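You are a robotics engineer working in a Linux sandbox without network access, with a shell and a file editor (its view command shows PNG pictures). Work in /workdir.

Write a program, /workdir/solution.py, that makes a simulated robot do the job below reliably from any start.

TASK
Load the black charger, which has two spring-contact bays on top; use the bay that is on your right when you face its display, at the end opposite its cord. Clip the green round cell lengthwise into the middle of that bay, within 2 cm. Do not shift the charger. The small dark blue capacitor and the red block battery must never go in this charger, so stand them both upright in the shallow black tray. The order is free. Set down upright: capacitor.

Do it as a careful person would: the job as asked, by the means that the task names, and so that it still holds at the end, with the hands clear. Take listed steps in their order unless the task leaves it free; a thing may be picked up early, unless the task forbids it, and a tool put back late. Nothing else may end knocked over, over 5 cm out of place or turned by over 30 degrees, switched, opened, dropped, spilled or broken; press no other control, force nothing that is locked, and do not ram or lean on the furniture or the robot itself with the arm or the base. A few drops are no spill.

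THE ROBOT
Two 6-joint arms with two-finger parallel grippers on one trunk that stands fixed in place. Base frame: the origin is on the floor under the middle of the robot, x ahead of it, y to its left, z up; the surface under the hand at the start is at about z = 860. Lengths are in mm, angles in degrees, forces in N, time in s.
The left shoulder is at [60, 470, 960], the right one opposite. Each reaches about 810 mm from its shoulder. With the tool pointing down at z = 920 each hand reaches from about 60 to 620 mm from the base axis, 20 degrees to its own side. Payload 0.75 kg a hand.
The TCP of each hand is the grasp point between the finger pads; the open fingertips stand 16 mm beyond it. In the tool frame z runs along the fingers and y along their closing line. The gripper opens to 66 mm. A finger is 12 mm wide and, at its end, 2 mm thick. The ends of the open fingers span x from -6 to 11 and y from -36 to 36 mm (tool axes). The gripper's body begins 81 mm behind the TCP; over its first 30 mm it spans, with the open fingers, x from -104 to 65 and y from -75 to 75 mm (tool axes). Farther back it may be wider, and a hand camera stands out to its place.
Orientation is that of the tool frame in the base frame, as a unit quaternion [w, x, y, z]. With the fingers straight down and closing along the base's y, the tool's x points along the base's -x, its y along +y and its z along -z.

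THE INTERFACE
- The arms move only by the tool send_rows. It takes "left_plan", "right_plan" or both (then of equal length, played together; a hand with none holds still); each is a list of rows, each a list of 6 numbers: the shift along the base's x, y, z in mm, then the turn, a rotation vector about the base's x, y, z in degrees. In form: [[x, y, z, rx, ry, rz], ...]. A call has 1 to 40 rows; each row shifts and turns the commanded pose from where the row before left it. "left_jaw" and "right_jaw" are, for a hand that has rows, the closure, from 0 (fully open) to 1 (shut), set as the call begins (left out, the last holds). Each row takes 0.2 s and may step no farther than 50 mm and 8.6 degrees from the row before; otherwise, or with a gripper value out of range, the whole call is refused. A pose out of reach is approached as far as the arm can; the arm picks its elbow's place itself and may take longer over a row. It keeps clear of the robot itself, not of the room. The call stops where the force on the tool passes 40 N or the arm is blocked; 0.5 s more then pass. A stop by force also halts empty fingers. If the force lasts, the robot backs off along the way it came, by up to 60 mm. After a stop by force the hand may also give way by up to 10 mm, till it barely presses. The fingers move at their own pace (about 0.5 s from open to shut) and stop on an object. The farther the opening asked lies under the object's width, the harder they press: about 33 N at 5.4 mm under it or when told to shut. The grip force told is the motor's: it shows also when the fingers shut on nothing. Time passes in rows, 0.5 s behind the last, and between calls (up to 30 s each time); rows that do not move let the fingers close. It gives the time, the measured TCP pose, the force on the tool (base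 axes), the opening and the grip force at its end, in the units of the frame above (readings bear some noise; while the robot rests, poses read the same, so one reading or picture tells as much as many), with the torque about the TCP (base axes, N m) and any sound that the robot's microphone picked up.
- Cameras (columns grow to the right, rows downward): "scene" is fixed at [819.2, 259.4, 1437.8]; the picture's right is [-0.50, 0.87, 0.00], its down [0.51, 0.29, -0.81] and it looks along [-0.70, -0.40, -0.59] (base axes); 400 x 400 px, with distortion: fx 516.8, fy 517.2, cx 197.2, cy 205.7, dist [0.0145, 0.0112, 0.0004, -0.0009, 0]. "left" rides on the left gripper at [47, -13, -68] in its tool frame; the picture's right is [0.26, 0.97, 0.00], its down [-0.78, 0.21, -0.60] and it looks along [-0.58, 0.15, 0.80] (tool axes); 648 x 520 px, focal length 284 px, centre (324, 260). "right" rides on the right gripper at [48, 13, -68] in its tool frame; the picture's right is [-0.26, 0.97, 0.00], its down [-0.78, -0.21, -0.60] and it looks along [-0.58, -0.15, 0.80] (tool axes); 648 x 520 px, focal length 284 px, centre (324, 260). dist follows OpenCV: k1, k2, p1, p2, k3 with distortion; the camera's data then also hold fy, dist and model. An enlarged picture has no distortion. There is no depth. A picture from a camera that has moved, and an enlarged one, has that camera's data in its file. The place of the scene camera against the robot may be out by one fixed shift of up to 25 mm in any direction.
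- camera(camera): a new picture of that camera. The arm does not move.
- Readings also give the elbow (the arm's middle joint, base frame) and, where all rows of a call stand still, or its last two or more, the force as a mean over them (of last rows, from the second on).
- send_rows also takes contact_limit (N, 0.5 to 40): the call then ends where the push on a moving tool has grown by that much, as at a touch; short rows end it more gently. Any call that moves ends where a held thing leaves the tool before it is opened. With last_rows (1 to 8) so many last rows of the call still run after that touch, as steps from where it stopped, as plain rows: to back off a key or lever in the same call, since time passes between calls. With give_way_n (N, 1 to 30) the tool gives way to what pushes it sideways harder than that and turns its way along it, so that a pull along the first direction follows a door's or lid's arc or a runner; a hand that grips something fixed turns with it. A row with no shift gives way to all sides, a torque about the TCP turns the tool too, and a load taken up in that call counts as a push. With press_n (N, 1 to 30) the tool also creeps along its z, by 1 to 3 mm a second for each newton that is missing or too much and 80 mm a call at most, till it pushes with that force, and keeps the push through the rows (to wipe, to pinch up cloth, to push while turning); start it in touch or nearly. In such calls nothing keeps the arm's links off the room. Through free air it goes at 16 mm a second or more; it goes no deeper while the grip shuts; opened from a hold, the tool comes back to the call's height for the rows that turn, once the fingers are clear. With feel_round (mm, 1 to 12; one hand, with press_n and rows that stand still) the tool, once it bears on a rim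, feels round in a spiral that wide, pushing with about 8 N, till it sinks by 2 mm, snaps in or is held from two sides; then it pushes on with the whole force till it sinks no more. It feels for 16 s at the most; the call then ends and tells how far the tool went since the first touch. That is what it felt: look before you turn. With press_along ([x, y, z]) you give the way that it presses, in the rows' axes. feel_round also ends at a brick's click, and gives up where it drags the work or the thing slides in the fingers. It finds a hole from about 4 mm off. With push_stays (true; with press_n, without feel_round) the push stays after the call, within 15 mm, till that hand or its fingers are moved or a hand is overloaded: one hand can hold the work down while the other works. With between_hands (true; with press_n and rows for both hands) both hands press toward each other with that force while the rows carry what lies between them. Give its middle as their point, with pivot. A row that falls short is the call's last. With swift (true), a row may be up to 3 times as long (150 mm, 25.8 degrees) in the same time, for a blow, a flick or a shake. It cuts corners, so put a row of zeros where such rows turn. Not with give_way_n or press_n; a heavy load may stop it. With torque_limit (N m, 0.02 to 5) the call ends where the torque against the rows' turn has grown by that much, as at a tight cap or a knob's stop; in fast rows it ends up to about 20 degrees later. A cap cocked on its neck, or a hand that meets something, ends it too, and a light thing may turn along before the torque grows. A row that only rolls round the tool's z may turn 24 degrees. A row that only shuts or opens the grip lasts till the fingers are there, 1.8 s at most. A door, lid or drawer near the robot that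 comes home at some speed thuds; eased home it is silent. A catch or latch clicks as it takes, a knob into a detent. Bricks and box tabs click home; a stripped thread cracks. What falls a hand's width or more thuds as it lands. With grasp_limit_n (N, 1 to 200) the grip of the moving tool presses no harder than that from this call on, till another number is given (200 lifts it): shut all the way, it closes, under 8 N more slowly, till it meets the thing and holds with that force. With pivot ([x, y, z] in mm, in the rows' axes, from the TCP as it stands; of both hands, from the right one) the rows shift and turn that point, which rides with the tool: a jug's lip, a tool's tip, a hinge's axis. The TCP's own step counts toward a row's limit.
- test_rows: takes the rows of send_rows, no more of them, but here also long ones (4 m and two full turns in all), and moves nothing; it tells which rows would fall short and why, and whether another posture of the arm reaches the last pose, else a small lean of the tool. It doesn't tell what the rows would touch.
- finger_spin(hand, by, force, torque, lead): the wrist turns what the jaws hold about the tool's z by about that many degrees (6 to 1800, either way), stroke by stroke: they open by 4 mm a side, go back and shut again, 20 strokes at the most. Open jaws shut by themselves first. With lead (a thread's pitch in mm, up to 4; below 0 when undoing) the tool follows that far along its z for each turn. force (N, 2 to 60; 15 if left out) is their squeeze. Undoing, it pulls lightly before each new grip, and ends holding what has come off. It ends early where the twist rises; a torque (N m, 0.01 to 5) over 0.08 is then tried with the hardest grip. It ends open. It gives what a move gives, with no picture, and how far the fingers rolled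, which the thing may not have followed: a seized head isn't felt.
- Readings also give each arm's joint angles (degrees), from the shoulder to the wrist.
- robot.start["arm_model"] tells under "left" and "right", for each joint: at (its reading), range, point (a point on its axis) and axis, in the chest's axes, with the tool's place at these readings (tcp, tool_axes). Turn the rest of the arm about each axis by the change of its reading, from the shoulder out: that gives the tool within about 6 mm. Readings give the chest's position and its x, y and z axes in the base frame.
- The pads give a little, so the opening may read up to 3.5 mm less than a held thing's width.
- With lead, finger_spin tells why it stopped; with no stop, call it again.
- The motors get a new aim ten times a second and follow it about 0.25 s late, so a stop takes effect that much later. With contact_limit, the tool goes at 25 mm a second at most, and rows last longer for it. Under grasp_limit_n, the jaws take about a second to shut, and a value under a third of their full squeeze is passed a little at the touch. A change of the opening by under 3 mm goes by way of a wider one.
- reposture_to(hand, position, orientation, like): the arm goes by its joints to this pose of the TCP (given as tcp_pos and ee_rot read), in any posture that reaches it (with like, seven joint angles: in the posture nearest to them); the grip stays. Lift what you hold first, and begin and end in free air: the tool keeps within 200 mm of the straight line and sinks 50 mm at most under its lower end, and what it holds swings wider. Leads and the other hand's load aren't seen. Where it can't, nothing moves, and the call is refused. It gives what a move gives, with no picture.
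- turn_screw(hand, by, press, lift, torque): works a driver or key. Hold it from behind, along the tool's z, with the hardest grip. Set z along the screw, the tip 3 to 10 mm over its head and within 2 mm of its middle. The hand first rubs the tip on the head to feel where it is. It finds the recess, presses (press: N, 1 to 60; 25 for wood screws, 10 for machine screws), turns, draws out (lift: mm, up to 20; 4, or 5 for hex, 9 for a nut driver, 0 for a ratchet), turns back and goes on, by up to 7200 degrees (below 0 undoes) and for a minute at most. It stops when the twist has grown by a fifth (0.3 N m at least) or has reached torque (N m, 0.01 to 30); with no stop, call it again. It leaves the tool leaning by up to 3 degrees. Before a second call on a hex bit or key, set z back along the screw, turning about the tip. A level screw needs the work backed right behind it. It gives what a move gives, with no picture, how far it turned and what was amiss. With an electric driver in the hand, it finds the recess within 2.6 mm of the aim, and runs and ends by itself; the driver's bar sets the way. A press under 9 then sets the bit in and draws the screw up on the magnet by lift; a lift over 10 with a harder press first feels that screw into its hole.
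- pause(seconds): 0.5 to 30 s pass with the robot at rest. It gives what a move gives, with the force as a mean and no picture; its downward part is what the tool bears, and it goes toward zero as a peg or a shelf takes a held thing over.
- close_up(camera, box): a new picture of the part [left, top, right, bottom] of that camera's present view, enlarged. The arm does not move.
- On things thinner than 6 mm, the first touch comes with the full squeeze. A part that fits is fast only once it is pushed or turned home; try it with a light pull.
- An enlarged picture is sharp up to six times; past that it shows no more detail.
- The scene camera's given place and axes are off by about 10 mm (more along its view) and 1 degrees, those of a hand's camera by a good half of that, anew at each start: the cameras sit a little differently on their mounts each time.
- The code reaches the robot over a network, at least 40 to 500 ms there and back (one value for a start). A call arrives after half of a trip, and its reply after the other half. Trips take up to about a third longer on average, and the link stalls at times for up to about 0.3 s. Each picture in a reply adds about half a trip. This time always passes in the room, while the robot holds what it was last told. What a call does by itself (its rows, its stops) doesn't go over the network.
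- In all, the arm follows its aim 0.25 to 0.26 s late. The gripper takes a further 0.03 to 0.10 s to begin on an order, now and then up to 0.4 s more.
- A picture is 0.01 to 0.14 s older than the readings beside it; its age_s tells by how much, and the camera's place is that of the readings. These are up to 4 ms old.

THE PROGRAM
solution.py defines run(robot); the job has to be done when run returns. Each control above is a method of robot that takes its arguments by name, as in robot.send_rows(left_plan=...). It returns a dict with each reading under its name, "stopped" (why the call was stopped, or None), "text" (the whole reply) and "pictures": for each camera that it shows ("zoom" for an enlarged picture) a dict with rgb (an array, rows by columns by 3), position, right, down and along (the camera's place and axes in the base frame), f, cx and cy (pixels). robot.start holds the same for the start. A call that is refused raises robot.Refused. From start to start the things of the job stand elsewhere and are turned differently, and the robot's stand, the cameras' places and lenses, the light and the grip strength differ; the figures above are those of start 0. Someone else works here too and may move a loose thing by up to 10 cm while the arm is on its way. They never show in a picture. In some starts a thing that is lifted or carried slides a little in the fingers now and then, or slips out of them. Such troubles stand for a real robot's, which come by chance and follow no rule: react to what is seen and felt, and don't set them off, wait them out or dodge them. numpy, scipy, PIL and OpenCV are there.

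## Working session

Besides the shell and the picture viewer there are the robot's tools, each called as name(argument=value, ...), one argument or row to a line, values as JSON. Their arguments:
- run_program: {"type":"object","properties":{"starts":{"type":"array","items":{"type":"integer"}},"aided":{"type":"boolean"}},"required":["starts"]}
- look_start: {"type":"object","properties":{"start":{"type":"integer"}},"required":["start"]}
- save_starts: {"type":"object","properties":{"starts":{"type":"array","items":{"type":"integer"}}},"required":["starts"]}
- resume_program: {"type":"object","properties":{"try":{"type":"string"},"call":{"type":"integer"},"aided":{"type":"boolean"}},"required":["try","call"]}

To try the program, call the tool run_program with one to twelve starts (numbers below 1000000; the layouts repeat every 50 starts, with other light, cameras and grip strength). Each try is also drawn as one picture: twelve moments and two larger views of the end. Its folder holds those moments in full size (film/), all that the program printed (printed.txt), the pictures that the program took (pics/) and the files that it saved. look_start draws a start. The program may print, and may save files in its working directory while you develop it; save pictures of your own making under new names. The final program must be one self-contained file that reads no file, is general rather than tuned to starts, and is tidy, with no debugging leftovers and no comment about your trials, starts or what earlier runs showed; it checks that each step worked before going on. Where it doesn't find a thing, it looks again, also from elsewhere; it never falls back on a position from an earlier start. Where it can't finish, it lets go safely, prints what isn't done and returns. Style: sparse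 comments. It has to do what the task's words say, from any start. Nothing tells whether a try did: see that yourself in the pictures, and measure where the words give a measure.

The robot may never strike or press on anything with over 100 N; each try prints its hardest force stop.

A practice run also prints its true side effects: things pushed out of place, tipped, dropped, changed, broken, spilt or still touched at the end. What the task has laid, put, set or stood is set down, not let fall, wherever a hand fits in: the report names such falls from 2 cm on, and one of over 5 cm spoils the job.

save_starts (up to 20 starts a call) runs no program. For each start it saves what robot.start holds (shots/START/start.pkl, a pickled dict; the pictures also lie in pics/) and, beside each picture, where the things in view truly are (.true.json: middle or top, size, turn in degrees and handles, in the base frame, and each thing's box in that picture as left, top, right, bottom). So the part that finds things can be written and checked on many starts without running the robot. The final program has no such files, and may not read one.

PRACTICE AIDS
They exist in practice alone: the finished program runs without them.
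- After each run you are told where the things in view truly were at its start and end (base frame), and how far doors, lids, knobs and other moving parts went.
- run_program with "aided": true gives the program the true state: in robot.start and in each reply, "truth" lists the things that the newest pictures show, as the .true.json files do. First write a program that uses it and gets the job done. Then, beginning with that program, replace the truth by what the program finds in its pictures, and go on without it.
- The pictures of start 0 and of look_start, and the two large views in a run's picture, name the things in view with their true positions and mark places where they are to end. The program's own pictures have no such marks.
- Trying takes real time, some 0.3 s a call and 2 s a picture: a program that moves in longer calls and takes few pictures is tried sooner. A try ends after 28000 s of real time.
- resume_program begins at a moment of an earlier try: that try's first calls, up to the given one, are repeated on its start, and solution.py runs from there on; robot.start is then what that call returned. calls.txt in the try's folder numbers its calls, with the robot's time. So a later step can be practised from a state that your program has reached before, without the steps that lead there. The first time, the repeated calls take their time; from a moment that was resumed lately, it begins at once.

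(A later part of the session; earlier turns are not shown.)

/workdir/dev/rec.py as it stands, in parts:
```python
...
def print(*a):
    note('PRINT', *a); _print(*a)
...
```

```bash
cd /workdir; cat src/60_room.py src/50_things.py
```

```text
# ---------------------------------------------------------------- looking and calibrating

CRUISE = TABLE + 100


def finger_edges(opening):
    samples = []
    for side in (1, -1):
        near, ridge, far, _, _, ridge_top, far_top, _ = finger(opening, side, 32)
        inside = (ridge_top + far_top) / 2
        samples += along(near, far, "dark", inside, 1.0, 1.5)
        samples += along(ridge, ridge_top, "dark", inside, 2) + along(far, far_top, "dark", inside, 2)
    return samples


class Clutter:
    """How high anything may stand at each place: what no picture has shown to be air over the bare bench."""

    corner, step, levels = np.array([140, -580]), 4, np.array([3, 9, 16, 24, 32, 40, 48])

    def __init__(self):
        self.points = np.stack([level_grid(self.corner, (640, 580), TABLE + z, self.step) for z in self.levels])
        self.empty = np.zeros(self.points.shape[:3], bool)

    def carve(self, view):
        bare = cv2.morphologyEx(np.uint8(view.mask("bench")), cv2.MORPH_CLOSE, np.ones((3, 3), np.uint8)) * (view.hidden == 0)
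        bare = cv2.erode(bare, cv2.getStructuringElement(cv2.MORPH_ELLIPSE, (13, 13)))
        self.empty |= view.sample(bare, view.project(np.vstack(self.points)), 0).reshape(self.empty.shape) > 0.5

    def heights(self, boxes):
        """The map, without the places that known boxes account for."""
        heights = (~self.empty * (self.levels[:, None, None] + 4.0)).max(axis=0)
        for box in boxes:
            heights[box.distance(self.points[0] * [1, 1, 0] + Z * (box.top - 1)) < 8] = 0
        return heights

    def read(self, heights, points):
        cells = np.clip(np.int32((points[..., :2] - self.corner) / self.step + 0.5), 0, np.array(heights.shape[::-1]) - 1)
        return heights[cells[..., 1], cells[..., 0]]


class Room:
    """The cameras, and one Kalman filter for the arms' joint errors and the places of charger and tray."""

    def __init__(self, robot):
        self.robot = robot
        self.arms = [Arm(robot, name) for name in HANDS]
        self.charger, self.tray = Charger(), Tray()
        self.state = np.zeros(30)
        self.doubt = np.diag(np.square([1.3, 1.3, 1.3, 3, 3, 3, 1.5, 1.5, 1.5, 0.5, 0.5, 0.5] * 2 + [200] * 6))
        for arm, first in zip(self.arms, (0, 12)):
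            arm.slot = slice(first, first + 12)
            arm.errors = self.state[arm.slot]
        for fixture, first in ((self.charger, 24), (self.tray, 27)):
            fixture.slot = slice(first, first + 3)
            fixture.place = self.state[fixture.slot]
        self.table = {name: table_colour(picture["rgb"]) for name, picture in robot.start["pictures"].items()}
        self.things = [Battery(), Capacitor(), Cell()]
        self.clutter, self.uncarved, self.busy = Clutter(), [], None

    def look(self, arm=None, box=None, at_load=False):
        """A picture from a hand's camera, or from the scene camera."""
        name = arm.name if arm else "scene"
        if box is None:
            picture = self.robot.camera(camera=name)["pictures"][name]
        else:
            picture = self.robot.close_up(camera=name, box=box)["pictures"]["zoom"]
        if self.table[name] is None:
            self.table[name] = table_colour(picture["rgb"])
        table = 170 * TABLE_TINT if self.table[name] is None else self.table[name]
        view = View(picture, arm.tip @ arm.mount if arm else camera_pose(picture), table)
        view.arm = arm
        if arm:
            view.q = arm.q
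            for side, part in itertools.product((1, -1), (finger, knuckle)):
                view.hide(arm.tip(part(arm.opening, side)), view.f / 110)
            if arm.load and not at_load:
                view.hide(arm.tip(arm.held(arm.load.body)), view.f / 50)
            self.uncarved += [view] * (box is None)
        return view

    def zoom(self, view, points, margin, at_load=False):
        """An enlarged picture of the points, from the camera of a view that is still current."""
        pixels = view.project(points)
        low, high = pixels.min(axis=0), pixels.max(axis=0)
        share = np.clip(((high - low + 2 * margin * view.scale(points.mean(axis=0))) / view.size).max(), 1 / 6, 1)
        half = share * view.size / 2
        middle = np.clip((low + high) / 2, half, view.size - half)
        return self.look(view.arm, [int(round(v)) for v in np.r_[middle - half, middle + half]], at_load)

    def nearest_arm(self, point):
        return min(self.arms, key=lambda arm: np.linalg.norm(point - arm.shoulder) - 40 * (arm is self.busy))

    def travel(self, arm, goal):
        """Takes a hand to a pose by way of the free air, once the other is out of the way. An empty hand opens."""
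        if self.busy not in (None, arm):
            self.park(self.busy)
        self.busy = arm
        tip, goals = arm.tip, []
        if np.linalg.norm((goal.p - tip.p)[:2]) > 15 or np.linalg.norm(tip.step_to(goal)[3:]) > 15:
            goals = [arm.above(pose, CRUISE - pose.p[2]) for pose in (tip, goal) if pose.p[2] < CRUISE - 15]
        arm.move(*[pose for pose in goals if arm.solve(pose) is not None], goal, **({} if arm.load else arm.jaw(FULL_OPENING)))

    def park(self, arm):
        self.travel(arm, Pose((250, 380 * arm.sign, CRUISE + 70), DOWN))
        self.busy = None

    def vantage(self, arm, point, yaw, distance=200.0):
        """A tip pose from which the hand's camera sees the point just beyond the fingertips."""
        hinge = unit(np.cross(point - arm.shoulder, Z))
        for lean, change in itertools.product((0, 10, 20, 30, 40, 50), (0, 20)):
            rotation = turn(hinge * lean) @ turn(Z * (yaw + change)) @ DOWN
            pose = Pose(point - rotation @ (arm.mount.p + distance * unit([-0.26, 0.09 * arm.sign, 0.96])), rotation)
            pose.p[2] = max(pose.p[2], CRUISE - 10)
            if arm.posture(pose.p, rotation)[0] < LONGEST_STRETCH - 15 and arm.solve(pose) is not None:
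                return pose
        return None

    def align_camera(self, arm):
        """Finds the camera's true place on the hand from the outline of the fingers."""
        for y, yaw in ((400, 0), (330, -50), (200, 40), (120, -90)):
            self.travel(arm, Pose((240, y * arm.sign, CRUISE), turn(Z * yaw * arm.sign) @ DOWN))
            fingers, doubt, shares = Pose(), np.diag(np.square([8, 8, 8, 0.7, 0.7, 0.7])), []
            for opening, reaches in ((FULL_OPENING, [16, 10, 5, 2, 1]), (24, [3, 2, 1, 0.6])):
                if opening < FULL_OPENING:
                    arm.grip(opening, rows=3)
                view, edges = self.look(arm), finger_edges(arm.opening)
                self.uncarved.pop()
                view.pose, view.hidden[:] = arm.mount, 0
                fit = fit_edges(view, fingers, lambda eye: edges, doubt, reaches)
                fingers, doubt = fit.pose, np.linalg.inv(np.linalg.inv(doubt) + fit.information)
                shares.append(fit.share)
            if min(shares) > 0.75:
                arm.mount = fingers.inverse() @ arm.mount
                return
        raise Trouble(f"the {arm.name} camera doesn't show its fingers clearly")

    def slack(self, arm, point):
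        """The doubt (mm, degrees) that an arm's unknown errors leave in the pose of something seen at a point."""
        if arm is None:
            return np.array([20, 20, 15, 1.5, 1.5, 1.5])
        seen = arm.tip.inverse() @ Pose(point)
        slopes = np.array([Pose(point).step_to(arm.tip_at(arm.q, arm.errors + d) @ seen) for d in 0.1 * np.eye(12)]).T / 0.1
        return np.sqrt(np.diag(slopes @ self.doubt[arm.slot, arm.slot] @ slopes.T))

    def learn(self, fixture, view, fit):
        """Takes a sighting into the filter; tells whether it agreed with a level thing on the bench.

        Only a full view may give the fixture a new place."""
        arm, seen = view.arm, view.pose.inverse() @ fit.pose
        weight = fit.information @ np.linalg.inv(np.eye(6) + np.diag(fixture.blur ** 2) @ fit.information)

        def miss(state):
            return fixture.pose_at(state[fixture.slot]).step_to(arm.tip_at(view.q, state[arm.slot]) @ arm.mount @ seen)

        for moved in [False] * fixture.known + [True] * (fit.count > fixture.least_count):
            start, doubt = self.state.copy(), self.doubt.copy()
            if moved:
                start[fixture.slot] = *fit.pose.p[:2], heading(fit.pose.R[:, 0])
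                doubt[fixture.slot], doubt[:, fixture.slot] = 0, 0
                doubt[fixture.slot, fixture.slot] = 200 ** 2 * np.eye(3)
            state, prior = start.copy(), np.linalg.inv(doubt)
            for _ in range(4):
                error = miss(state)
                slopes = np.array([miss(state + d) - error for d in 0.01 * np.eye(30)]).T / 0.01
                information = prior + slopes.T @ weight @ slopes
                state -= np.linalg.solve(information, slopes.T @ weight @ error + prior @ (state - start))
            self.surprise = miss(state) @ weight @ miss(state) + (state - start) @ prior @ (state - start)
            if self.surprise < (40 if fit.share > 0.8 else 15):
                self.state[:], self.doubt, fixture.known = state, np.linalg.inv(information), True
                return True
        return False

    def unsettle(self, fixture):
        """Allows for a touch having shifted a fixture a little."""
        self.doubt[fixture.slot, fixture.slot] += np.eye(3)

    def sight(self, arm, fixture, expected):
        """Measures a fixture from where the hand is; tells whether it was seen near the expected point."""
        view = self.look(arm)
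        spots = [fixture.pose] * fixture.known + [p for p in fixture.search(view) if np.linalg.norm(p.p - expected) < 140]
        for spot in spots[:3]:
            close = self.zoom(view, spot(fixture.body), 22)
            fits = [fixture.fit(close, guess, self.slack(arm, spot.p)) for guess in fixture.guesses(close, spot)]
            for fit in sorted(fits, key=lambda fit: -fit.count):
                pinned = np.linalg.eigvalsh(fit.information[:2, :2])[0] > 2 and fit.count > fixture.least_count / 2
                if pinned and fit.share > fixture.least_share and self.learn(fixture, close, fit):
                    return True
        return False

    def view_fixture(self, arm, fixture, point, yaw, distance=200.0):
        pose = self.vantage(arm, point, yaw * arm.sign, distance)
        if pose is None:
            return False
        self.travel(arm, pose)
        return self.sight(arm, fixture, point)

    def find_fixture(self, arm, fixture):
        hints = [fixture.pose] * fixture.known + fixture.search(self.look())
        sweep = [fixture.pose_at((x, y * arm.sign, 0)) for y in (0, 150, 300, -150) for x in (440, 300)]
        for hint in hints + sweep:
            if any(self.view_fixture(arm, fixture, hint.p, yaw, 230) for yaw in ((0, -60) if hint in hints else (0,))):
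                return
        raise Trouble(f"the {fixture.name} wasn't found")

    def calibrate(self):
        left, right = self.arms
        self.busy = right
        for arm, near, far in ((left, self.charger, self.tray), (right, self.tray, self.charger)):
            self.align_camera(arm)
            self.find_fixture(arm, near)
            for yaw, distance in ((65, 210), (-90, 185)):
                self.view_fixture(arm, near, near.pose.p, yaw, distance)
            hints = [far.pose] if far.known else far.search(self.look(), 1)
            for hint in hints:
                self.view_fixture(arm, far, hint.p, -60, 280)
        return True

    def heights(self):
        """The clutter map, brought up to date."""
        while self.uncarved:
            view = self.uncarved.pop()
            view.pose = view.arm.tip_at(view.q) @ view.arm.mount
            self.clutter.carve(view)
        known = [Box(thing.pose, thing.low, thing.high) for thing in self.things if thing.pose is not None]
        return self.clutter.heights(known + [self.charger.box, self.tray.box])

    def floors(self, view, pixel):
        """Heights of the surfaces that something seen at a pixel may rest on."""
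        on_deck = self.charger.covers(view.on_level(pixel, self.charger.floor + 7), 8)
        in_tray = self.tray.covers(view.on_level(pixel, self.tray.floor + 12), 5)
        return [self.tray.floor if in_tray else TABLE] + [self.charger.floor, self.charger.floor - 5] * bool(on_deck)

    def spot(self, arm, thing, view=None, anywhere=True):
        """Looks for a thing from where a camera is, and notes its pose if it shows."""
        view = view or self.look(arm)
        patches = [(view.on_level(pixels.mean(axis=0), TABLE + 12), pixels) for pixels in thing.blobs(view)]
        if thing.pose is not None:
            far = [np.linalg.norm(point - thing.pose.p) > 140 for point, _ in patches]
            patches = [patches[i] for i in np.argsort(far, kind="stable") if anywhere or not far[i]]
        for point, pixels in patches[:3]:
            close = self.zoom(view, view.on_level(pixels, TABLE + 12), 20)
            blobs = sorted(thing.blobs(close), key=lambda blob: np.linalg.norm(blob - close.project(point), axis=1).mean())
            for blob in blobs[:1]:
                floors = self.floors(close, blob.mean(axis=0))
                slack, likely = self.slack(arm, point), []
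                if self.charger.floor in floors:
                    slack = slack + [0, 0, 3, 8, 8, 0]
                    likely = [self.charger.in_bay(*rest) for rest in ((0, 0), (5.5, 14), (3.5, -7)) if isinstance(thing, Cell)]
                pose = thing.match(close, blob, floors, slack, likely)
                if pose is not None:
                    thing.pose = pose
                    return True
        return False

    def search(self, thing):
        """Looks for a thing with a hand's camera: from where it is, from over the likeliest place, then all over."""
        if self.busy and self.spot(self.busy, thing):
            return
        self.spot(None, thing)
        points = [np.array([x, y, TABLE]) for y in (60, 220, -100, 380, -260, -420) for x in (290, 450)]
        if thing.pose is not None:
            points = [thing.pose.p] + sorted(points, key=lambda point: np.linalg.norm(point - thing.pose.p))
        for yaw, point in itertools.product((0, -80), points):
            arm = self.nearest_arm(point)
            pose = self.vantage(arm, point, yaw * arm.sign, 230)
            if pose is not None:
                self.travel(arm, pose)
                if self.spot(arm, thing):
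                    return
        thing.pose = None
        raise Trouble(f"the {thing.name} wasn't found")


# ---------------------------------------------------------------- the three loose things

LYING = turn(Y * 90)
STRADDLE = 8.0


class Thing:
    """Its z runs from its foot to its silver end. `paint` is its coloured body, `metal` what stands out of that,
    and `bare` are points, with their normals, that don't have its colour."""

    def __init__(self):
        self.pose, self.relays, self.approaches = None, 0, []
        self.presses, self.felt_home, self.clipped = 0, False, False

    @property
    def upright(self):
        return self.pose.R[2, 2] > 0.95

    def bottom(self, pose):
        return pose(np.vstack([self.paint, self.metal]))[:, 2].min()

    @property
    def body(self):
        return box_corners(self.low, self.high)

    def edges(self, eye):
        return outline(self.paint, eye, self.channel, 1.5)

    def blobs(self, view):
        """Pixels of each patch of its colour that has about its size, the best match first."""
        mask = np.uint8(view.mask(self.colour) & (view.hidden == 0))
        gap = int(1.5 * view.scale(view.on_level(view.size / 2, TABLE))) * 2 + 1
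        count, labels, stats, centres = cv2.connectedComponentsWithStats(cv2.dilate(mask, np.ones((gap, gap), np.uint8)))
        found = []
        for label in np.argsort(-stats[1:, 4])[:60] + 1:
            pixels = np.float32(np.argwhere((labels == label) & (mask > 0))[:, ::-1] + 0.5)
            point = view.on_level(centres[label], TABLE + 10)
            share = cv2.contourArea(cv2.convexHull(pixels)) / view.scale(point) ** 2 / self.area
            if len(pixels) > 8 and 0.12 < share < 4 and 130 < point[0] < 600 and abs(point[1]) < 600:
                found.append((abs(np.log(share)), pixels))
        return [pixels for _, pixels in sorted(found, key=lambda blob: blob[0])]

    def shine(self, view, pose):
        """How well the parts without its colour show as such; 0 where none is in sight."""
        points, normals = pose(self.bare[:, :3]), self.bare[:, 3:] @ pose.R.T
        points = points[(np.sum(unit(view.pose.p - points) * normals, axis=1) > 0.33) & view.sees(points)]
        if len(points) < 2:
            return 0.0
        colours = view.sample(view.rgb, view.project(points)[None], 1)
        return 2 * np.mean(coloured("pale", colours) if isinstance(self, Cell) else ~coloured(self.colour, colours)) - 0.9

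    def glitter(self, view, pose):
        """How much fine detail shows where its metal stands out; 0 where that is out of sight."""
        scale = view.scale(pose.p)
        metal, body = (view.fill(np.zeros_like(view.hidden), pose(part)) for part in (self.metal, self.paint))
        rim, in_front = np.ones((int(scale) * 2 + 1,) * 2, np.uint8), (view.pose.p - pose.p) @ pose.R[:, 2] > 0
        metal = (metal > 0) & (cv2.dilate(body | view.hidden, rim) <= cv2.erode(body, rim) * in_front)
        busy = np.sum(view.detail[metal] > 0.02) / max(metal.sum(), 1)
        return (2 * min(busy / self.detail, 1) - 1) * min(metal.sum() / scale ** 2 / 40, 1)

    def match(self, view, pixels, floors, slack, likely=()):
        """The resting pose that best explains a patch of its colour, or None; `likely` poses are always tried."""
        shown = cv2.fillConvexPoly(np.zeros_like(view.hidden), cv2.convexHull(np.int32(pixels)), 1)
        clear = view.hidden[::3, ::3] == 0
        shown = (shown[::3, ::3] > 0) & clear
        middle = 3 * np.argwhere(shown).mean(axis=0)[::-1]

        def drawn(pose):
            return (view.fill(np.zeros_like(view.hidden), pose(self.paint))[::3, ::3] > 0) & clear

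        def overlap(pose):
            body = drawn(pose)
            return np.sum(body & shown) / np.sum(body | shown)

        def centred(rotation, level):
            pose = Pose(view.on_level(middle, level), rotation)
            body = np.argwhere(drawn(pose))
            return pose.moved(pose.p - view.on_level(3 * body.mean(axis=0)[::-1], level)) if len(body) else pose

        guesses = [centred(turn(Z * yaw) @ rest, floor - self.bottom(Pose(R=rest)))
                   for floor in floors for rest, yaws in self.rests for yaw in yaws]
        guesses.sort(key=lambda pose: -overlap(pose) - 0.05 * self.shine(view, pose))
        results = []
        for guess in guesses[:6] + [centred(pose.R, pose.p[2]) for pose in likely]:
            fit = fit_edges(view, guess, self.edges, slack * [0, 0, 1, 1, 1, 0] + [5, 5, 1, 0.3, 0.3, 15], [4, 2.5, 1.5, 1])
            pose = fit.pose
            if fit.share > 0.6 and fit.count > 12 and overlap(pose) > 0.5 and view.sees(pose(self.paint)).mean() > 0.6:
                expected = sum(np.linalg.norm(pose.p - p.p) < 8 and pose.R[:, 2] @ p.R[:, 2] > 0.9 for p in [*likely, self.pose] if p)
                results.append((overlap(pose) + fit.share + 0.15 * (self.shine(view, pose) + self.glitter(view, pose) + expected), pose))
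        return max(results, key=lambda result: result[0], default=(0, None))[1]


class Grasp:
    """The tip's pose in a thing's frame: swung from end-on by `swing`, and `depth` past the point `level` on its axis."""

    def __init__(self, swing, level, depth, width, spare, spin=0, cost=0.0):
        rotation = turn(Z * spin) @ turn(Y * swing) @ DOWN
        self.pose, self.width = Pose(Z * level + rotation[:, 2] * depth, rotation), width
        self.opening, self.cost = width + spare, cost + 1.5 * (spare < 12)


def side_on(swings, reach):
    """Swing, level and depth of grasps on a lying thing, with the lowest corner of the tips `reach` below its axis."""
    return [(side * swing, 0, (reach - 5 * abs(np.cos(np.radians(swing)))) / np.sin(np.radians(swing)))
            for swing in swings for side in (1, -1)]


def straddle(swing):
    """The tip's pose in the cell's frame with the corners of both fingers on the middle of its back."""
    rotation = turn(Y * swing) @ DOWN
    corner = min((5 * side * rotation[:, 0] for side in (1, -1)), key=lambda corner: corner[0] * swing)
    return Pose((5.75 * np.sign(swing), 0, 0) - corner * (abs(swing) != 90), rotation)


def facing(normal, points):
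    return np.c_[points, np.tile(normal, (len(points), 1))]


class Cell(Thing):
    name, colour, channel, area = "cell", "green", "green", 550
    paint = np.vstack([ring(6.6, -25.1), ring(7, -24.6), ring(7, 14.5)])
    low, high = np.array([-7, -7, -25]), np.array([7, 7, 25])
    bare = np.vstack([np.c_[ring(7, z, 16), ring(1, 0, 16)] for z in (17, 21)])
    metal, detail = np.vstack([ring(6, 17), ring(6, 23)]), 0.4
    rests = [(LYING, range(0, 360, 15))]
    turns = [turn(Z * spin) for spin in range(0, 360, 5)]
    grasps = [Grasp(*hold, 14, spare, cost=cost) for reach, cost in ((4.5, 0), (3, 0.8), (1, 4))
              for hold in side_on(range(50, 131, 10), reach) for spare in (16, 8)]
    straddles = [straddle(side * swing) for swing in range(50, 131, 10) for side in (1, -1)]

    def edges(self, eye):
        band = ring(7, 14.5)
        seam = [sample for a, b in zip(band, np.roll(band, 1, axis=0)) if unit((a + b) * [1, 1, 0]) @ unit(eye - a) > 0.3
                for sample in along(a, b, "green", (a + b) / 2 - Z, 1.0, 0)]
        return [sample for sample in super().edges(eye) if sample[0][2] < 14] + seam


class Capacitor(Thing):
    name, colour, channel, area = "capacitor", "blue", "grey", 330
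    paint, disc = np.vstack([ring(7.8, -12.3), ring(7.8, 11.6), ring(7.05, 12.3)]), ring(6.2, 12.2)
    low, high = np.array([-7.7, -7.7, -12.3]), np.array([7.7, 7.7, 18.7])
    bare = facing(Z, ring(4, 12.2, 12))
    metal, detail = np.vstack([ring(4.5, 13.5), ring(4.5, 18.5)]), 0.25
    rests = [(np.eye(3), [0]), (LYING, range(0, 360, 15))]
    turns, stances = [turn(Z * spin) for spin in range(0, 360, 10)], [np.eye(3)]
    holds = [(swing, 2, 5) for swing in range(-30, 31, 15)] + [(swing, 3, 2) for swing in (-50, -45, -40, 40, 45, 50)]
    grasps = [Grasp(*hold, 15, spare) for hold in holds + side_on((70, 90, 110), 4.5) for spare in (20, 9)]

    def edges(self, eye):
        rim = outline(self.disc, eye, "light", 1.5) if unit(eye - 12 * Z)[2] > 0.3 else []
        return super().edges(eye) + rim


class Battery(Thing):
    name, colour, channel, area = "battery", "red", "red", 1000
    paint = np.vstack([rounded_rectangle(12.85, 8.7, 2.9, z) for z in (-22, 22)])
    low, high = np.array([-13, -9, -22]), np.array([13, 9, 26])
    bare = np.vstack([facing(Z, ring(1.5, 25.5, 4) + X * x) for x in (-6.4, 6.4)]
                     + [facing(side, np.linspace((-8, 0, 16), (8, 0, 16), 8) + 8.7 * side) for side in (Y, -Y)])
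    metal, detail = box_corners((-10, -3, 23), (10, 3, 26)), 0.4
    rests = [(rest, range(0, 180, 15)) for rest in (np.eye(3), DOWN)] + [(LYING @ turn(Z * spin), range(0, 360, 15)) for spin in (0, 90)]
    turns, stances = [np.eye(3), turn(Z * 180)], [turn(Z * yaw) for yaw in range(0, 180, 15)]
    holds = [(swing, 6, 6) for swing in range(-30, 31, 15)] + [(swing, 4, 3) for swing in (-50, -45, -40, 40, 45, 50)]
    grasps = [Grasp(*hold, width, spare, spin) for hold in holds + side_on((70, 90, 110), 6)
              for width, spin in ((17.5, 0), (26, 90)) for spare in (20, 9)]
```

```bash
cd /workdir; sl(){ awk -v A=$2 -v B=$3 '$2>=A && $2<=B' runs/$1/notes.txt | grep -v "False$" | grep -v ^settle | cut -c1-190; }; sl 028_start31 165 240
```

```text
spot 165 right capacitor True [341.1 -31.2 867.7] z [-0.9  0.4  0. ] err [ 3.1  1.8 -0.3]
spot 166 right cell True [319.9 -78.9 867.3] z [-0.  1.  0.] err [1.9 3.1 0.3]
spot 169 right capacitor True [341.6 -31.2 866.6] z [-0.9  0.4  0. ] err [ 3.6  1.8 -1.4]
grip 174 14.2 27.1 [338.3 -30.2 865.3] y158 p41 r0
hold 177 share 0.97 33 [ 3.2 -0.1  1.3] z [-43.    0.4 -37.8] err [ 4.6  2.5 -2.1] w 14.2
route 177 [338.5 -28.4 924.7] y157 p41 r-1 > [ 479.7 -197.7  933.6] y89 p-48 r0 [-0. -0.  0.]
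learn 181 right tray share 0.76 45 miss [75.   1.7 15.  -1.4 -0.3 85.4] surprise 7491.4 False [ 447.9 -201.6    4.9]
learn 185 right tray share 0.73 49 miss [-38.2   3.2   0.    0.    0.1  -3.8] surprise 0.0 True [ 409.7 -198.4    1.1]
hold 187 share 0.82 28 [ 2.5 -0.5  5.3] z [-48.6  -0.3 -30.4] err [ 1.3  0.3 -6.9] w 14.2
route 187 [ 432.9 -198.2 1013.5] y0 p0 r0 > [ 363.7 -202.1  916.2] y100 p-52 r0 [-0.  0.  0.]
hold 192 share 0.85 29 [3.5 0.  1.5] z [-43.8   0.  -36.9] err [ 4.   1.6 -3.3] w 14.2
    ~ 194 TRAY 380 -199 871 yaw 0.0 tilt 0
  STOP 194 stopped in row 1 (right hand): the force on the tool passed its limit at 46 N (the readings are from after the stop); the commanded pose is now the measured one
route 195 [ 374.  -193.2  934.7] y100 p-52 r-2 > [276.5   4.4 924.7] y-81 p40 r0 [ 0.  0. -0.]
hold 198 share 0.00 0 [3.5 0.  1.5] z [-43.8   0.  -36.9] err [-0.3 12.2 -2.6] w 14.1
grip 201 24.3 0.1 [275.4   3.9 864.4] y-81 p40 r0
    ~ 202 TRAY 380 -200 871 yaw 0.0 tilt 0
spot 205 right capacitor True [276.6   1.8 867. ] z [ 0.1 -1.   0. ] err [ 1.6  4.8 -1. ]
PLAN 205 capacitor right open 35 [276.8   0.2 865.6] y97 p-44 r0 tray cost 12.6
spot 208 right capacitor True [276.3   0.8 869.2] z [ 0.1 -1.   0. ] err [1.3 3.8 1.2]
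spot 209 right cell True [322.1 -87.8 868. ] z [ 0. -1. -0.] err [ 4.1 -5.8  1. ]
spot 212 right capacitor True [276.6   0.1 867.6] z [ 0.1 -1.   0. ] err [ 1.6  3.1 -0.4]
grip 214 14.6 26.7 [276.8  -0.7 867.1] y98 p-44 r0
hold 217 share 1.00 37 [-2.   0.2  0.8] z [ 40.5   0.4 -40.6] err [ 1.5  3.7 -1. ] w 14.6
route 217 [274.9  -1.2 905. ] y97 p-44 r0 > [ 363.8 -200.2  912.2] y80 p44 r0 [-0. -0.  0.]
learn 220 right tray share 0.89 58 miss [-27.5   1.5  -1.6   0.2   2.2  -1.4] surprise 4.1 True [ 381.3 -197.2   -0.3]
hold 222 share 1.00 39 [-2.4 -0.1  3.3] z [ 39.4   0.4 -41.6] err [ 1.3  2.1 -4. ] w 14.6
route 222 [ 364.3 -200.2  934.7] y79 p45 r0 > [ 349.4 -197.6  934.3] y-89 p43 r0 [ 0.  0. -0.]
learn 226 right tray share 1.00 62 miss [-0.6 -0.6 -0.4 -0.  -0.3  1. ] surprise 0.9 True [ 380.9 -197.5    0.3]
hold 228 share 0.88 35 [-2.3 -0.   4.4] z [ 37.9   0.4 -43. ] err [ 0.3  2.5 -3.9] w 14.6
    ~ 231 TRAY 379 -200 871 yaw 0.0 tilt 0
  STOP 231 stopped in row 1 (right hand): the force on the tool passed its limit at 57 N (the readings are from after the stop); the commanded pose is now the measured one
    ~ 232 TRAY 380 -200 871 yaw 0.0 tilt 0
route 232 [ 355.  -189.4  925.6] y-88 p43 r2 > [327.1  -0.8 925.2] y-139 p41 r0 [ 0.  0. -0.]
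hold 236 share 0.97 39 [-2.4 -0.1  4.5] z [ 38.    0.4 -42.8] err [-0.1  2.7 -3. ] w 14.6
grip 239 24.4 0.1 [326.1  -1.  875.1] y-139 p41 r0
```

```bash
cd /workdir; cat dev/e12.py; cat dev/rec.py; cat dev/show.py
```

```text
# ======== stress: own drops, false beliefs
STRESS = dict(rng=None, dropped=set(), fooled=set(), armed=False)
def rng(robot):
    if STRESS['rng'] is None: STRESS['rng'] = np.random.default_rng(int(abs(robot.start['right_tcp_pos'][0] * 10) + robot.start['pictures']['scene']['rgb'].sum() % 1000))
    return STRESS['rng']
_route = Planner.route
def route(s, arm, held, goal):
    STRESS['armed'] = arm.load.name not in STRESS['dropped']; return _route(s, arm, held, goal)
Planner.route = route
_play = Arm.play
def play(s, path, *a, **k):
    if STRESS['armed']:
        STRESS['armed'] = False; STRESS['dropped'].add(s.load.name); STRESS['views'] = s.load
        cut = int(len(path) * rng(s.robot).uniform(0.15, 0.95)) + 1
        _play(s, path[:cut]); note('DROP', s.robot.n, s.load.name, ds(s.tip))
        _play(s, (path[cut:cut + 3] or path[-1:]), **s.jaw(s.opening + 10)); s.grip(0, rows=3)
        raise Trouble('dropped on purpose')
    return _play(s, path, *a, **k)
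Arm.play = play
_advance = Job.advance
def advance(s, t):
    room = s.room; r = rng(room.robot)
    if STRESS.get('views') is t and not t.upright:
        STRESS['views'] = None; keep = t.pose; arm = room.nearest_arm(keep.p); note('FELL', t.name, tr(t.name))
        for yaw in (70, 0, -70, -140):
            pose = room.vantage(arm, keep.p, yaw * arm.sign, r.uniform(150, 220))
            if pose is not None: room.travel(arm, pose); t.pose = None; room.spot(arm, t)
        t.pose = keep
    if t.name not in STRESS['fooled']:
        STRESS['fooled'].add(t.name)
        if r.random() < 0.4:
            shift = turn(Z * r.uniform(0, 360)) @ X * r.uniform(30, 100); t.pose = t.pose.moved(shift, Z * r.uniform(-40, 40)); note('FOOL', t.name, shift)
        if t.name == 'capacitor' and r.random() < 0.3:
            shift = turn(Z * r.uniform(0, 360)) @ X * r.uniform(30, 100); room.tray.place += [*shift[:2], r.uniform(-20, 20)]; note('FOOL tray', shift)
            b = room.things[0]; b.pose = b.pose.moved(shift)
    _advance(s, t)
Job.advance = advance


# ======== practice recorder
import pickle, time
np.set_printoptions(precision=1, suppress=True, linewidth=170)
WATCH = {'cell charger': 'CHARGER', 'antistatic tray': 'TRAY'}; REC = []; TRUTH = {}; NOTES = []
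def note(*a):
    NOTES.append(' '.join(str(x) for x in a))
class Spy:
    def __init__(s, robot):
        s.robot, s.start, s.Refused, s.n, s.t = robot, robot.start, robot.Refused, 0, 0; s.take(robot.start)
    holding = False
    def take(s, r):
        if 'left_grip_force' in r: s.was, s.holding = s.holding, max(r['left_grip_force'], r['right_grip_force']) > 10
        for t in r.get('truth', []) or []:
            if 'centre' in t:
                o = TRUTH.get(t['name']); key = lambda t: (t['centre'], t.get('yaw'), t.get('tilt'))
                if o and key(o) != key(t) and (t['name'] in WATCH or t['name'] not in NAMES.values() and not any(w in t['name'] for w in ('spring', 'bay', 'cord', 'tray')) and np.abs(np.subtract(o['centre'], t['centre'])).max() > 1.5 or t['name'] in NAMES.values() and np.abs(np.subtract(o['centre'], t['centre'])).max() > 2.5 and not s.holding): note('    ~', s.n, WATCH.get(t['name'], t['name']), *np.int32(t['centre']), 'yaw', t.get('yaw'), 'tilt', t.get('tilt'))
                TRUTH[t['name']] = t
        s.t = r.get('time_s', s.t); s.last = r
    def __getattr__(s, name):
        def f(**k):
            r = getattr(s.robot, name)(**k); s.n += 1; s.take(r)
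            if r.get('stopped'): note('  STOP', s.n, r['stopped'])
            if name == 'send_rows':
                s.reply = r
                for line in r['text'].splitlines():
                    if 'sound' in line.lower() or 'click' in line or 'thud' in line: note('  SOUND', s.n, line)
            return r
        return f
_look = Room.look
def look(self, arm=None, box=None, at_load=False):
    v = _look(self, arm, box, at_load); pic = list(self.robot.last['pictures'].values())[0]; v.index = len(REC)
    REC.append(dict(n=self.robot.n, cam=arm.name if arm else 'scene', pic={k: x for k, x in pic.items() if k != 'rgb'}, pose=(v.pose.p, v.pose.R), table=self.table[arm.name if arm else 'scene'],
        tip=(arm.tip.p, arm.tip.R) if arm else None, opening=arm.opening if arm else None, q=arm.q if arm else None, truth=dict(TRUTH), zoom=box is not None, state=self.state.copy()))
    return v
Room.look = look
_learn = Room.learn
def learn(self, fixture, view, fit):
    before = fixture.pose.step_to(fit.pose); ok = _learn(self, fixture, view, fit)
    note('learn', self.robot.n, view.arm.name, fixture.name, 'share %.2f' % fit.share, fit.count, 'miss', before, 'surprise %.1f' % self.surprise, ok, fixture.place)
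    return ok
Room.learn = learn
def finish():
    pickle.dump(REC, open('rec.pkl', 'wb')); open('notes.txt', 'w').write('\n'.join(NOTES) + '\n')
NAMES = {'cell': 'rechargeable cell', 'capacitor': 'capacitor', 'battery': 'block battery', 'charger': 'cell charger', 'tray': 'antistatic tray'}
def tr(name):
    t = TRUTH.get(NAMES[name]); return None if t is None else {k: v for k, v in t.items() if k not in ('name', 'box', 'size', 'handles')}
def tp(name):
    t = TRUTH.get(NAMES[name]); return np.full(3, np.nan) if t is None else np.array(t['centre'])
def ds(p): return '%s y%d p%d r%d' % (p.p, heading(-p.R[:, 0]), np.degrees(np.arcsin(p.R[2, 0])), np.degrees(np.arcsin(p.R[2, 1])))
def wrap(cls, name, after):
    f = getattr(cls, name)
    def g(self, *a, **k):
        r = f(self, *a, **k); after(self, r, *a, **k); return r
    setattr(cls, name, g)
wrap(Room, 'spot', lambda s, r, arm, t, view=None, **k: note('spot', s.robot.n, arm.name if arm else 'scene', t.name, r, *((t.pose.p, 'z', t.pose.R[:, 2], 'err', t.pose.p - tp(t.name)) if r else ())))
wrap(Planner, 'plan', lambda s, r: note('PLAN', s.room.robot.n, s.thing.name, r[0].name, 'open', r[1].opening, ds(r[2]), r[3].kind, 'cost %.1f' % s.cost))
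wrap(Planner, 'route', lambda s, r, *a: note('route', s.room.robot.n, ds(r[0]), '>', ds(r[1]), r[2]))
wrap(Arm, 'settle', lambda s, r, goal, *a, **k: note('settle', s.robot.n, s.tip.step_to(goal), 'F', np.array(s.robot.reply[s.name + '_force'])))
wrap(Arm, 'grip', lambda s, r, *a, **k: note('grip', s.robot.n, s.opening, s.robot.reply[s.name + '_grip_force'], ds(s.tip)))
wrap(Job, 'check_hold', lambda s, r, arm: note('hold', s.room.robot.n, 'share %.2f' % r.share, r.count, arm.held.p, 'z', arm.held.R[:, 2] * 57.3, 'err', arm.tip(arm.held.p) - tp(arm.load.name), 'w', arm.opening))

def snapshot(job, name):
    room = job.room; st = room.robot.start; P = lambda p: None if p is None else (p.p, p.R); room.heights()
    start = {k: v for k, v in st.items() if k not in ('pictures', 'text', 'truth')}
    start['pictures'] = {c: dict(p, rgb=np.zeros((6, 6, 3), np.uint8)) for c, p in st['pictures'].items()}
    d = dict(start=start, n=room.robot.n, table=room.table, state=room.state, doubt=room.doubt, empty=np.packbits(room.clutter.empty), things=[P(t.pose) for t in room.things],
             busy=room.busy and room.arms.index(room.busy), arms=[(P(a.mount), a.play_side, a.load and room.things.index(a.load), P(a.held), a.q, a.opening) for a in room.arms])
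    pickle.dump(d, open(name + '.pkl', 'wb')); note('SNAPSHOT', name, room.robot.n)
def restore(robot, text):
    import base64, zlib
    d = pickle.loads(zlib.decompress(base64.b64decode(text))); robot.start = d['start']; robot.n = d['n']; P = lambda p: None if p is None else Pose(*p)
    job = Job(robot); room = job.room; room.table = d['table']; room.state[:] = d['state']; room.doubt = d['doubt']; room.charger.known = room.tray.known = True
    room.clutter.empty[:] = np.unpackbits(d['empty'])[:room.clutter.empty.size].reshape(room.clutter.empty.shape)
    for t, p in zip(room.things, d['things']): t.pose = P(p)
    room.busy = None if d['busy'] is None else room.arms[d['busy']]
    for a, (m, ps, l, h, q, o) in zip(room.arms, d['arms']): a.mount, a.play_side, a.load, a.held, a.q, a.opening = P(m), ps, None if l is None else room.things[l], P(h), q, o
    return job

wrap(Job, 'arrived', lambda s, r, t: note('ARRIVED' if r else 'not yet', s.room.robot.n, t.name, s.fixture_for(t).pose.inverse()(t.pose.p), t.pose.R[:, 2] * 57.3, 'true', tp(t.name) - tp(s.fixture_for(t).name), (tr(t.name) or {}).get('foot_top_z')))
wrap(Planner, 'plan_press', lambda s, r: note('PRESS', s.room.robot.n, r[0].name, ds(r[1]), 'stretch %d' % r[0].posture(r[1].p, r[1].R)[0]))
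wrap(Arm, 'play', lambda s, r, path, push=None, **k: push is not None and note('push', s.robot.n, push, s.tip.p, np.array(s.robot.reply[s.name + '_force']), 'w', s.opening, s.robot.reply[s.name + '_grip_force'], 'true', tp('cell') - tp('charger')))
wrap(Job, 'push_home', lambda s, r, arm, home, inward, rise: note('HOME', r, home.p, 'rise %.1f' % rise))
_lg = Job.let_go
def let_go(s, arm, gap):
    c = s.room.charger
    if c.covers(arm.tip.p): note('LAY', s.room.robot.n, 'model', c.pose.inverse()(s.room.things[2].pose.p), 'true', tp('cell') - tp('charger'), (tr('cell') or {}).get('foot_top_z'))
    _lg(s, arm, gap)
Job.let_go = let_go
_print = print
def print(*a):
    note('PRINT', *a); _print(*a)
def report(t):
    import traceback
    print('TROUBLE', RB[0].n, str(t)[:110]) if isinstance(t, Trouble) else (note(traceback.format_exc()), print('BUG', repr(t)), abort())
RB = []
class Abort(BaseException): pass
def abort(): raise Abort()
_run = run
def run(robot):
    robot = Spy(robot); RB[:] = [robot]
    try: _run(robot)
    except Abort: pass
    except Exception:
        import traceback; note(traceback.format_exc()); _print('CRASH')
    finally: note('END', robot.n, robot.t); finish()
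exec(open('dev/env.py').read())
run=sorted(glob.glob('runs/%s*'%sys.argv[1]))[0]; R={r['n']:r for r in records(run)}
ims=[]
for n in map(int,sys.argv[2:]):
    im=gam(rgb(R[n]),0.7); im=cv2.resize(im,(648,520)); label(im,str(n)+R[n]['cam'][0]); ims.append(im)
grid(ims,3 if len(ims)>4 else 2,'pics/show.png',0.75 if len(ims)>4 else 1)
```

```bash
cd /workdir; awk '$2>=187 && $2<=196' runs/028_start31/notes.txt | cut -c1-190; awk '$2>=226 && $2<=233' runs/028_start31/notes.txt | cut -c1-190; grep -n -E "^ *(19[2-5]|229|23[0-2]) " runs/028_start31/calls.txt | cut -c1-300; ls runs/028_start31 runs/028_start31/film; python3 dev/show.py 028_start31 188 189 190 191 192 227 228
```

```text
hold 187 share 0.82 28 [ 2.5 -0.5  5.3] z [-48.6  -0.3 -30.4] err [ 1.3  0.3 -6.9] w 14.2
route 187 [ 432.9 -198.2 1013.5] y0 p0 r0 > [ 363.7 -202.1  916.2] y100 p-52 r0 [-0.  0.  0.]
hold 192 share 0.85 29 [3.5 0.  1.5] z [-43.8   0.  -36.9] err [ 4.   1.6 -3.3] w 14.2
    ~ 194 TRAY 380 -199 871 yaw 0.0 tilt 0
  STOP 194 stopped in row 1 (right hand): the force on the tool passed its limit at 46 N (the readings are from after the stop); the commanded pose is now the measured one
route 195 [ 374.  -193.2  934.7] y100 p-52 r-2 > [276.5   4.4 924.7] y-81 p40 r0 [ 0.  0. -0.]
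learn 226 right tray share 1.00 62 miss [-0.6 -0.6 -0.4 -0.  -0.3  1. ] surprise 0.9 True [ 380.9 -197.5    0.3]
hold 228 share 0.88 35 [-2.3 -0.   4.4] z [ 37.9   0.4 -43. ] err [ 0.3  2.5 -3.9] w 14.6
    ~ 231 TRAY 379 -200 871 yaw 0.0 tilt 0
  STOP 231 stopped in row 1 (right hand): the force on the tool passed its limit at 57 N (the readings are from after the stop); the commanded pose is now the measured one
    ~ 232 TRAY 380 -200 871 yaw 0.0 tilt 0
route 232 [ 355.  -189.4  925.6] y-88 p43 r2 > [327.1  -0.8 925.2] y-139 p41 r0 [ 0.  0. -0.]
192:192 316.8 s close_up
193:193 319.0 s send_rows
194:194 320.2 s send_rows
195:195 321.4 s send_rows
229:229 390.6 s send_rows
230:230 391.6 s send_rows
231:231 392.8 s send_rows
232:232 394.0 s send_rows
runs/028_start31:
calls.txt
film
film.png
notes.txt
pics
printed.txt
rec.pkl
solution.py

runs/028_start31/film:
00_0s.png
01_31s.png
02_63s.png
03_90s.png
04_132s.png
05_166s.png
06_224s.png
07_286s.png
08_392s.png
09_527s.png
10_587s.png
11_665s.pngTraceback (most recent call last):
  File "/workdir/dev/show.py", line 5, in <module>
    im=gam(rgb(R[n]),0.7); im=cv2.resize(im,(648,520)); label(im,str(n)+R[n]['cam'][0]); ims.append(im)
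               ~^^^
KeyError: 188
```

```bash
cd /workdir; python3 dev/show.py 028_start31 191 192 227 228; python3 - <<'E'
from PIL import Image
im=Image.open('/workdir/runs/028_start31/film/08_392s.png'); print(im.size)
E
```

```text
(640, 400)
```

View /workdir/pics/show.png

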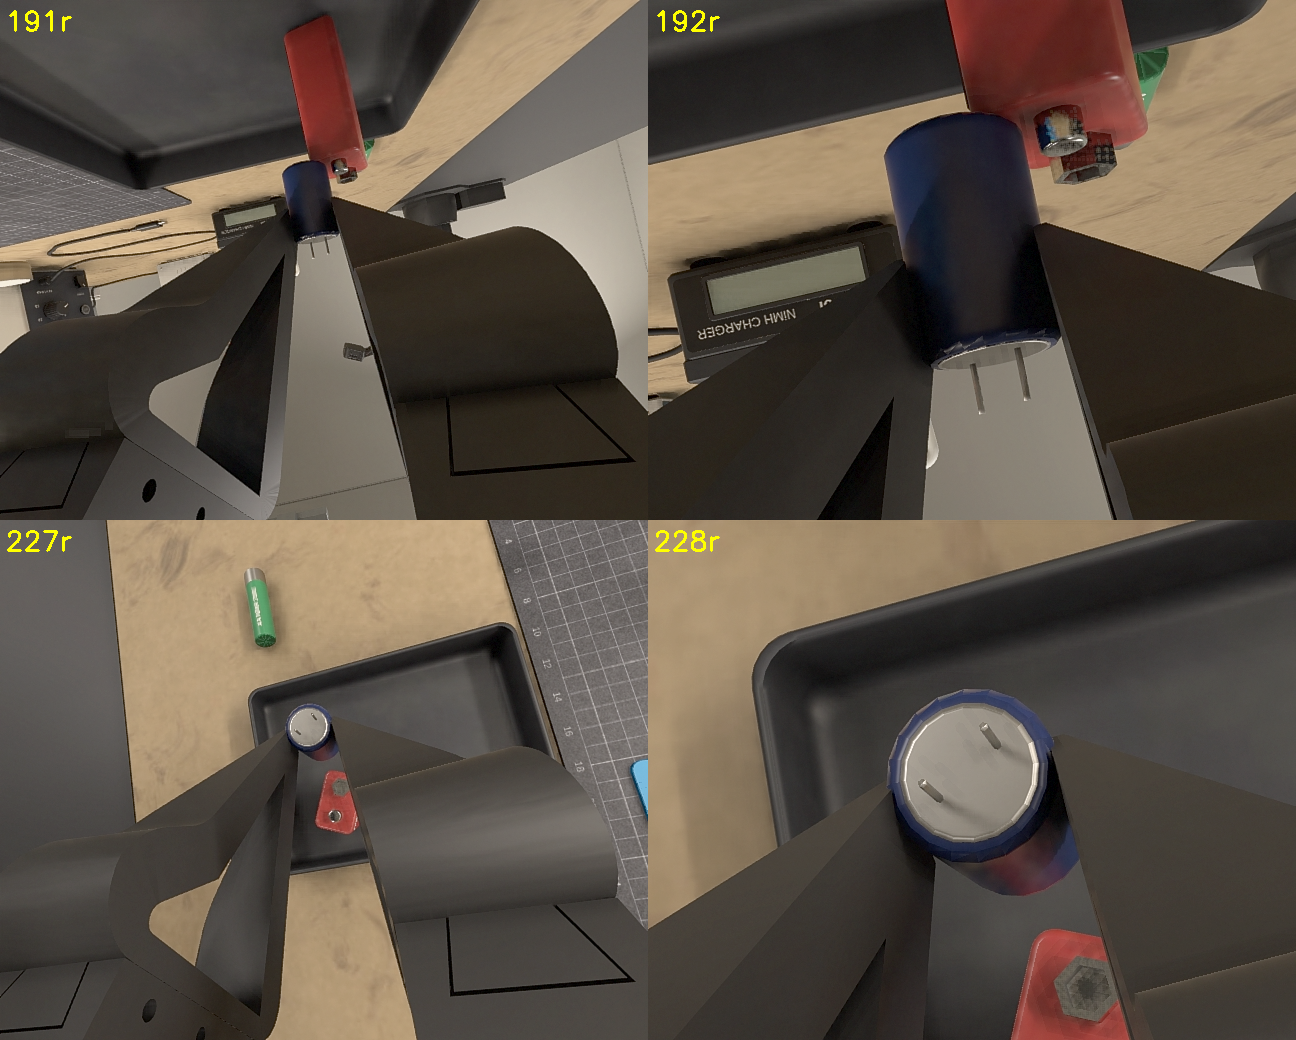

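View /workdir/runs/028_start31/film/08_392s.png

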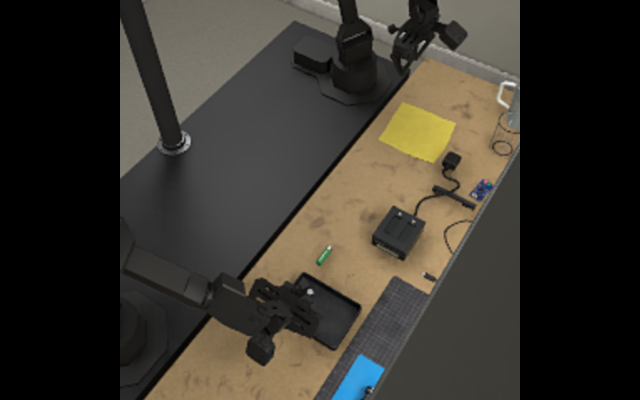

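```bash
cd /workdir; sl(){ awk -v A=$2 -v B=$3 '$2>=A && $2<=B' runs/$1/notes.txt | grep -v "False$" | cut -c1-170; }; sl 028_start15 60 84; echo; sl 028_start29 60 80; echo; grep -n "STOP 7" runs/028_start15/notes.txt runs/028_start29/notes.txt | cut -c1-60
```

```text
spot 61 left battery True [343.5 182.  883.3] z [-0. -0.  1.] err [ 4.5  3.  -0.7]
settle 61 [ 0.4 -0.4 -0.5 -0.1 -0.2  0.3] F [ 0.6 -1.3  6.7]
settle 62 [ 0.1  1.   0.9 -0.  -0.  -0.1] F [ 1.8 -1.   6.6]
grip 63 25.6 31.3 [343.5 181.3 881.9] y-13 p-1 r0
hold 66 share 1.00 50 [ 0.5 -0.2 -0.2] z [  0.6   0.1 -57.3] err [ 4.3  2.6 -1.9] w 25.6
route 66 [343.8 181.7 900.2] y-13 p-1 r0 > [340.5   8.2 899.8] y0 p0 r0 [-0.  0.  0.]
DROP 67 battery [342.9 124.9 899. ] y-8 p0 r0
    ~ 68 block battery 335 69 884 yaw -95.0 tilt 0
grip 69 25.6 30.9 [341.6  66.1 900.1] y-3 p0 r0
route 70 [341.6  65.9 900.1] y-3 p0 r0 > [340.5   8.2 899.8] y0 p0 r0 [-0.  0.  0.]
hold 73 share 0.42 20 [ 0.5 -0.2 -0.2] z [  0.6   0.1 -57.3] err [ 7.2  2.6 16.3] w 25.6
settle 76 [-1.2  1.8 -9.   1.   0.3 -0. ] F [-12.2  20.   18.7]
  STOP 77 stopped in row 6 (left hand): the force on the tool passed its limit at 40 N (the readings are from after the stop); the commanded pose is now the measured one
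grip 80 33.3 0.1 [344.6   2.8 894.3] y0 p0 r-2
spot 84 left battery True [341.6   2.5 883.8] z [-0. -0.  1.] err [ 5.6  3.5 -0.2]
PLAN 84 battery right open 46 [341.6   2.5 883.8] y0 p-1 r0 tray cost 0.8

grip 60 16.2 23.8 [412.1 226.6 881.8] y-1 p-15 r0
hold 63 share 0.93 55 [ 2.3  0.  -0.2] z [-13.5   0.  -55.7] err [ 6.1  1.5 -3.1] w 16.2
route 63 [412.4 226.4 900.8] y-1 p-14 r0 > [362.3  -0.  900.4] y0 p-13 r0 [-0.  0.  0.]
DROP 64 battery [366.5  20.3 899.7] y0 p-13 r0
    ~ 65 block battery 355 7 886 yaw -179.0 tilt 15
grip 66 14.5 23.8 [362.2  -0.6 900.2] y0 p-13 r0
route 67 [362.2  -0.8 900.4] y0 p-13 r0 > [362.3  -0.  900.4] y0 p-13 r0 [ 0. -0.  0.]
hold 70 share 0.26 15 [ 2.3  0.  -0.2] z [-13.5   0.  -55.7] err [ 4.  -2.9 15.7] w 13.1
settle 73 [ -1.9   1.4 -10.8   1.2   0.5  -0.2] F [-12.7  22.9  22.3]
    ~ 75 block battery 361 6 869 yaw 177.0 tilt 90
  STOP 75 stopped in row 1 (left hand): the force on the tool passed its limit at 40 N (the readings are from after the stop); the commanded pose is now the measured one
grip 75 29.6 0.1 [363.5  -5.5 875.8] y0 p-13 r0
spot 79 left battery True [369.4   9.8 867.7] z [-0. -1. -0.] err [ 8.4  2.8 -1.3]

runs/028_start15/notes.txt:37:  STOP 77 stopped in row 6 (le
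runs/028_start29/notes.txt:36:  STOP 75 stopped in row 1 (le
```

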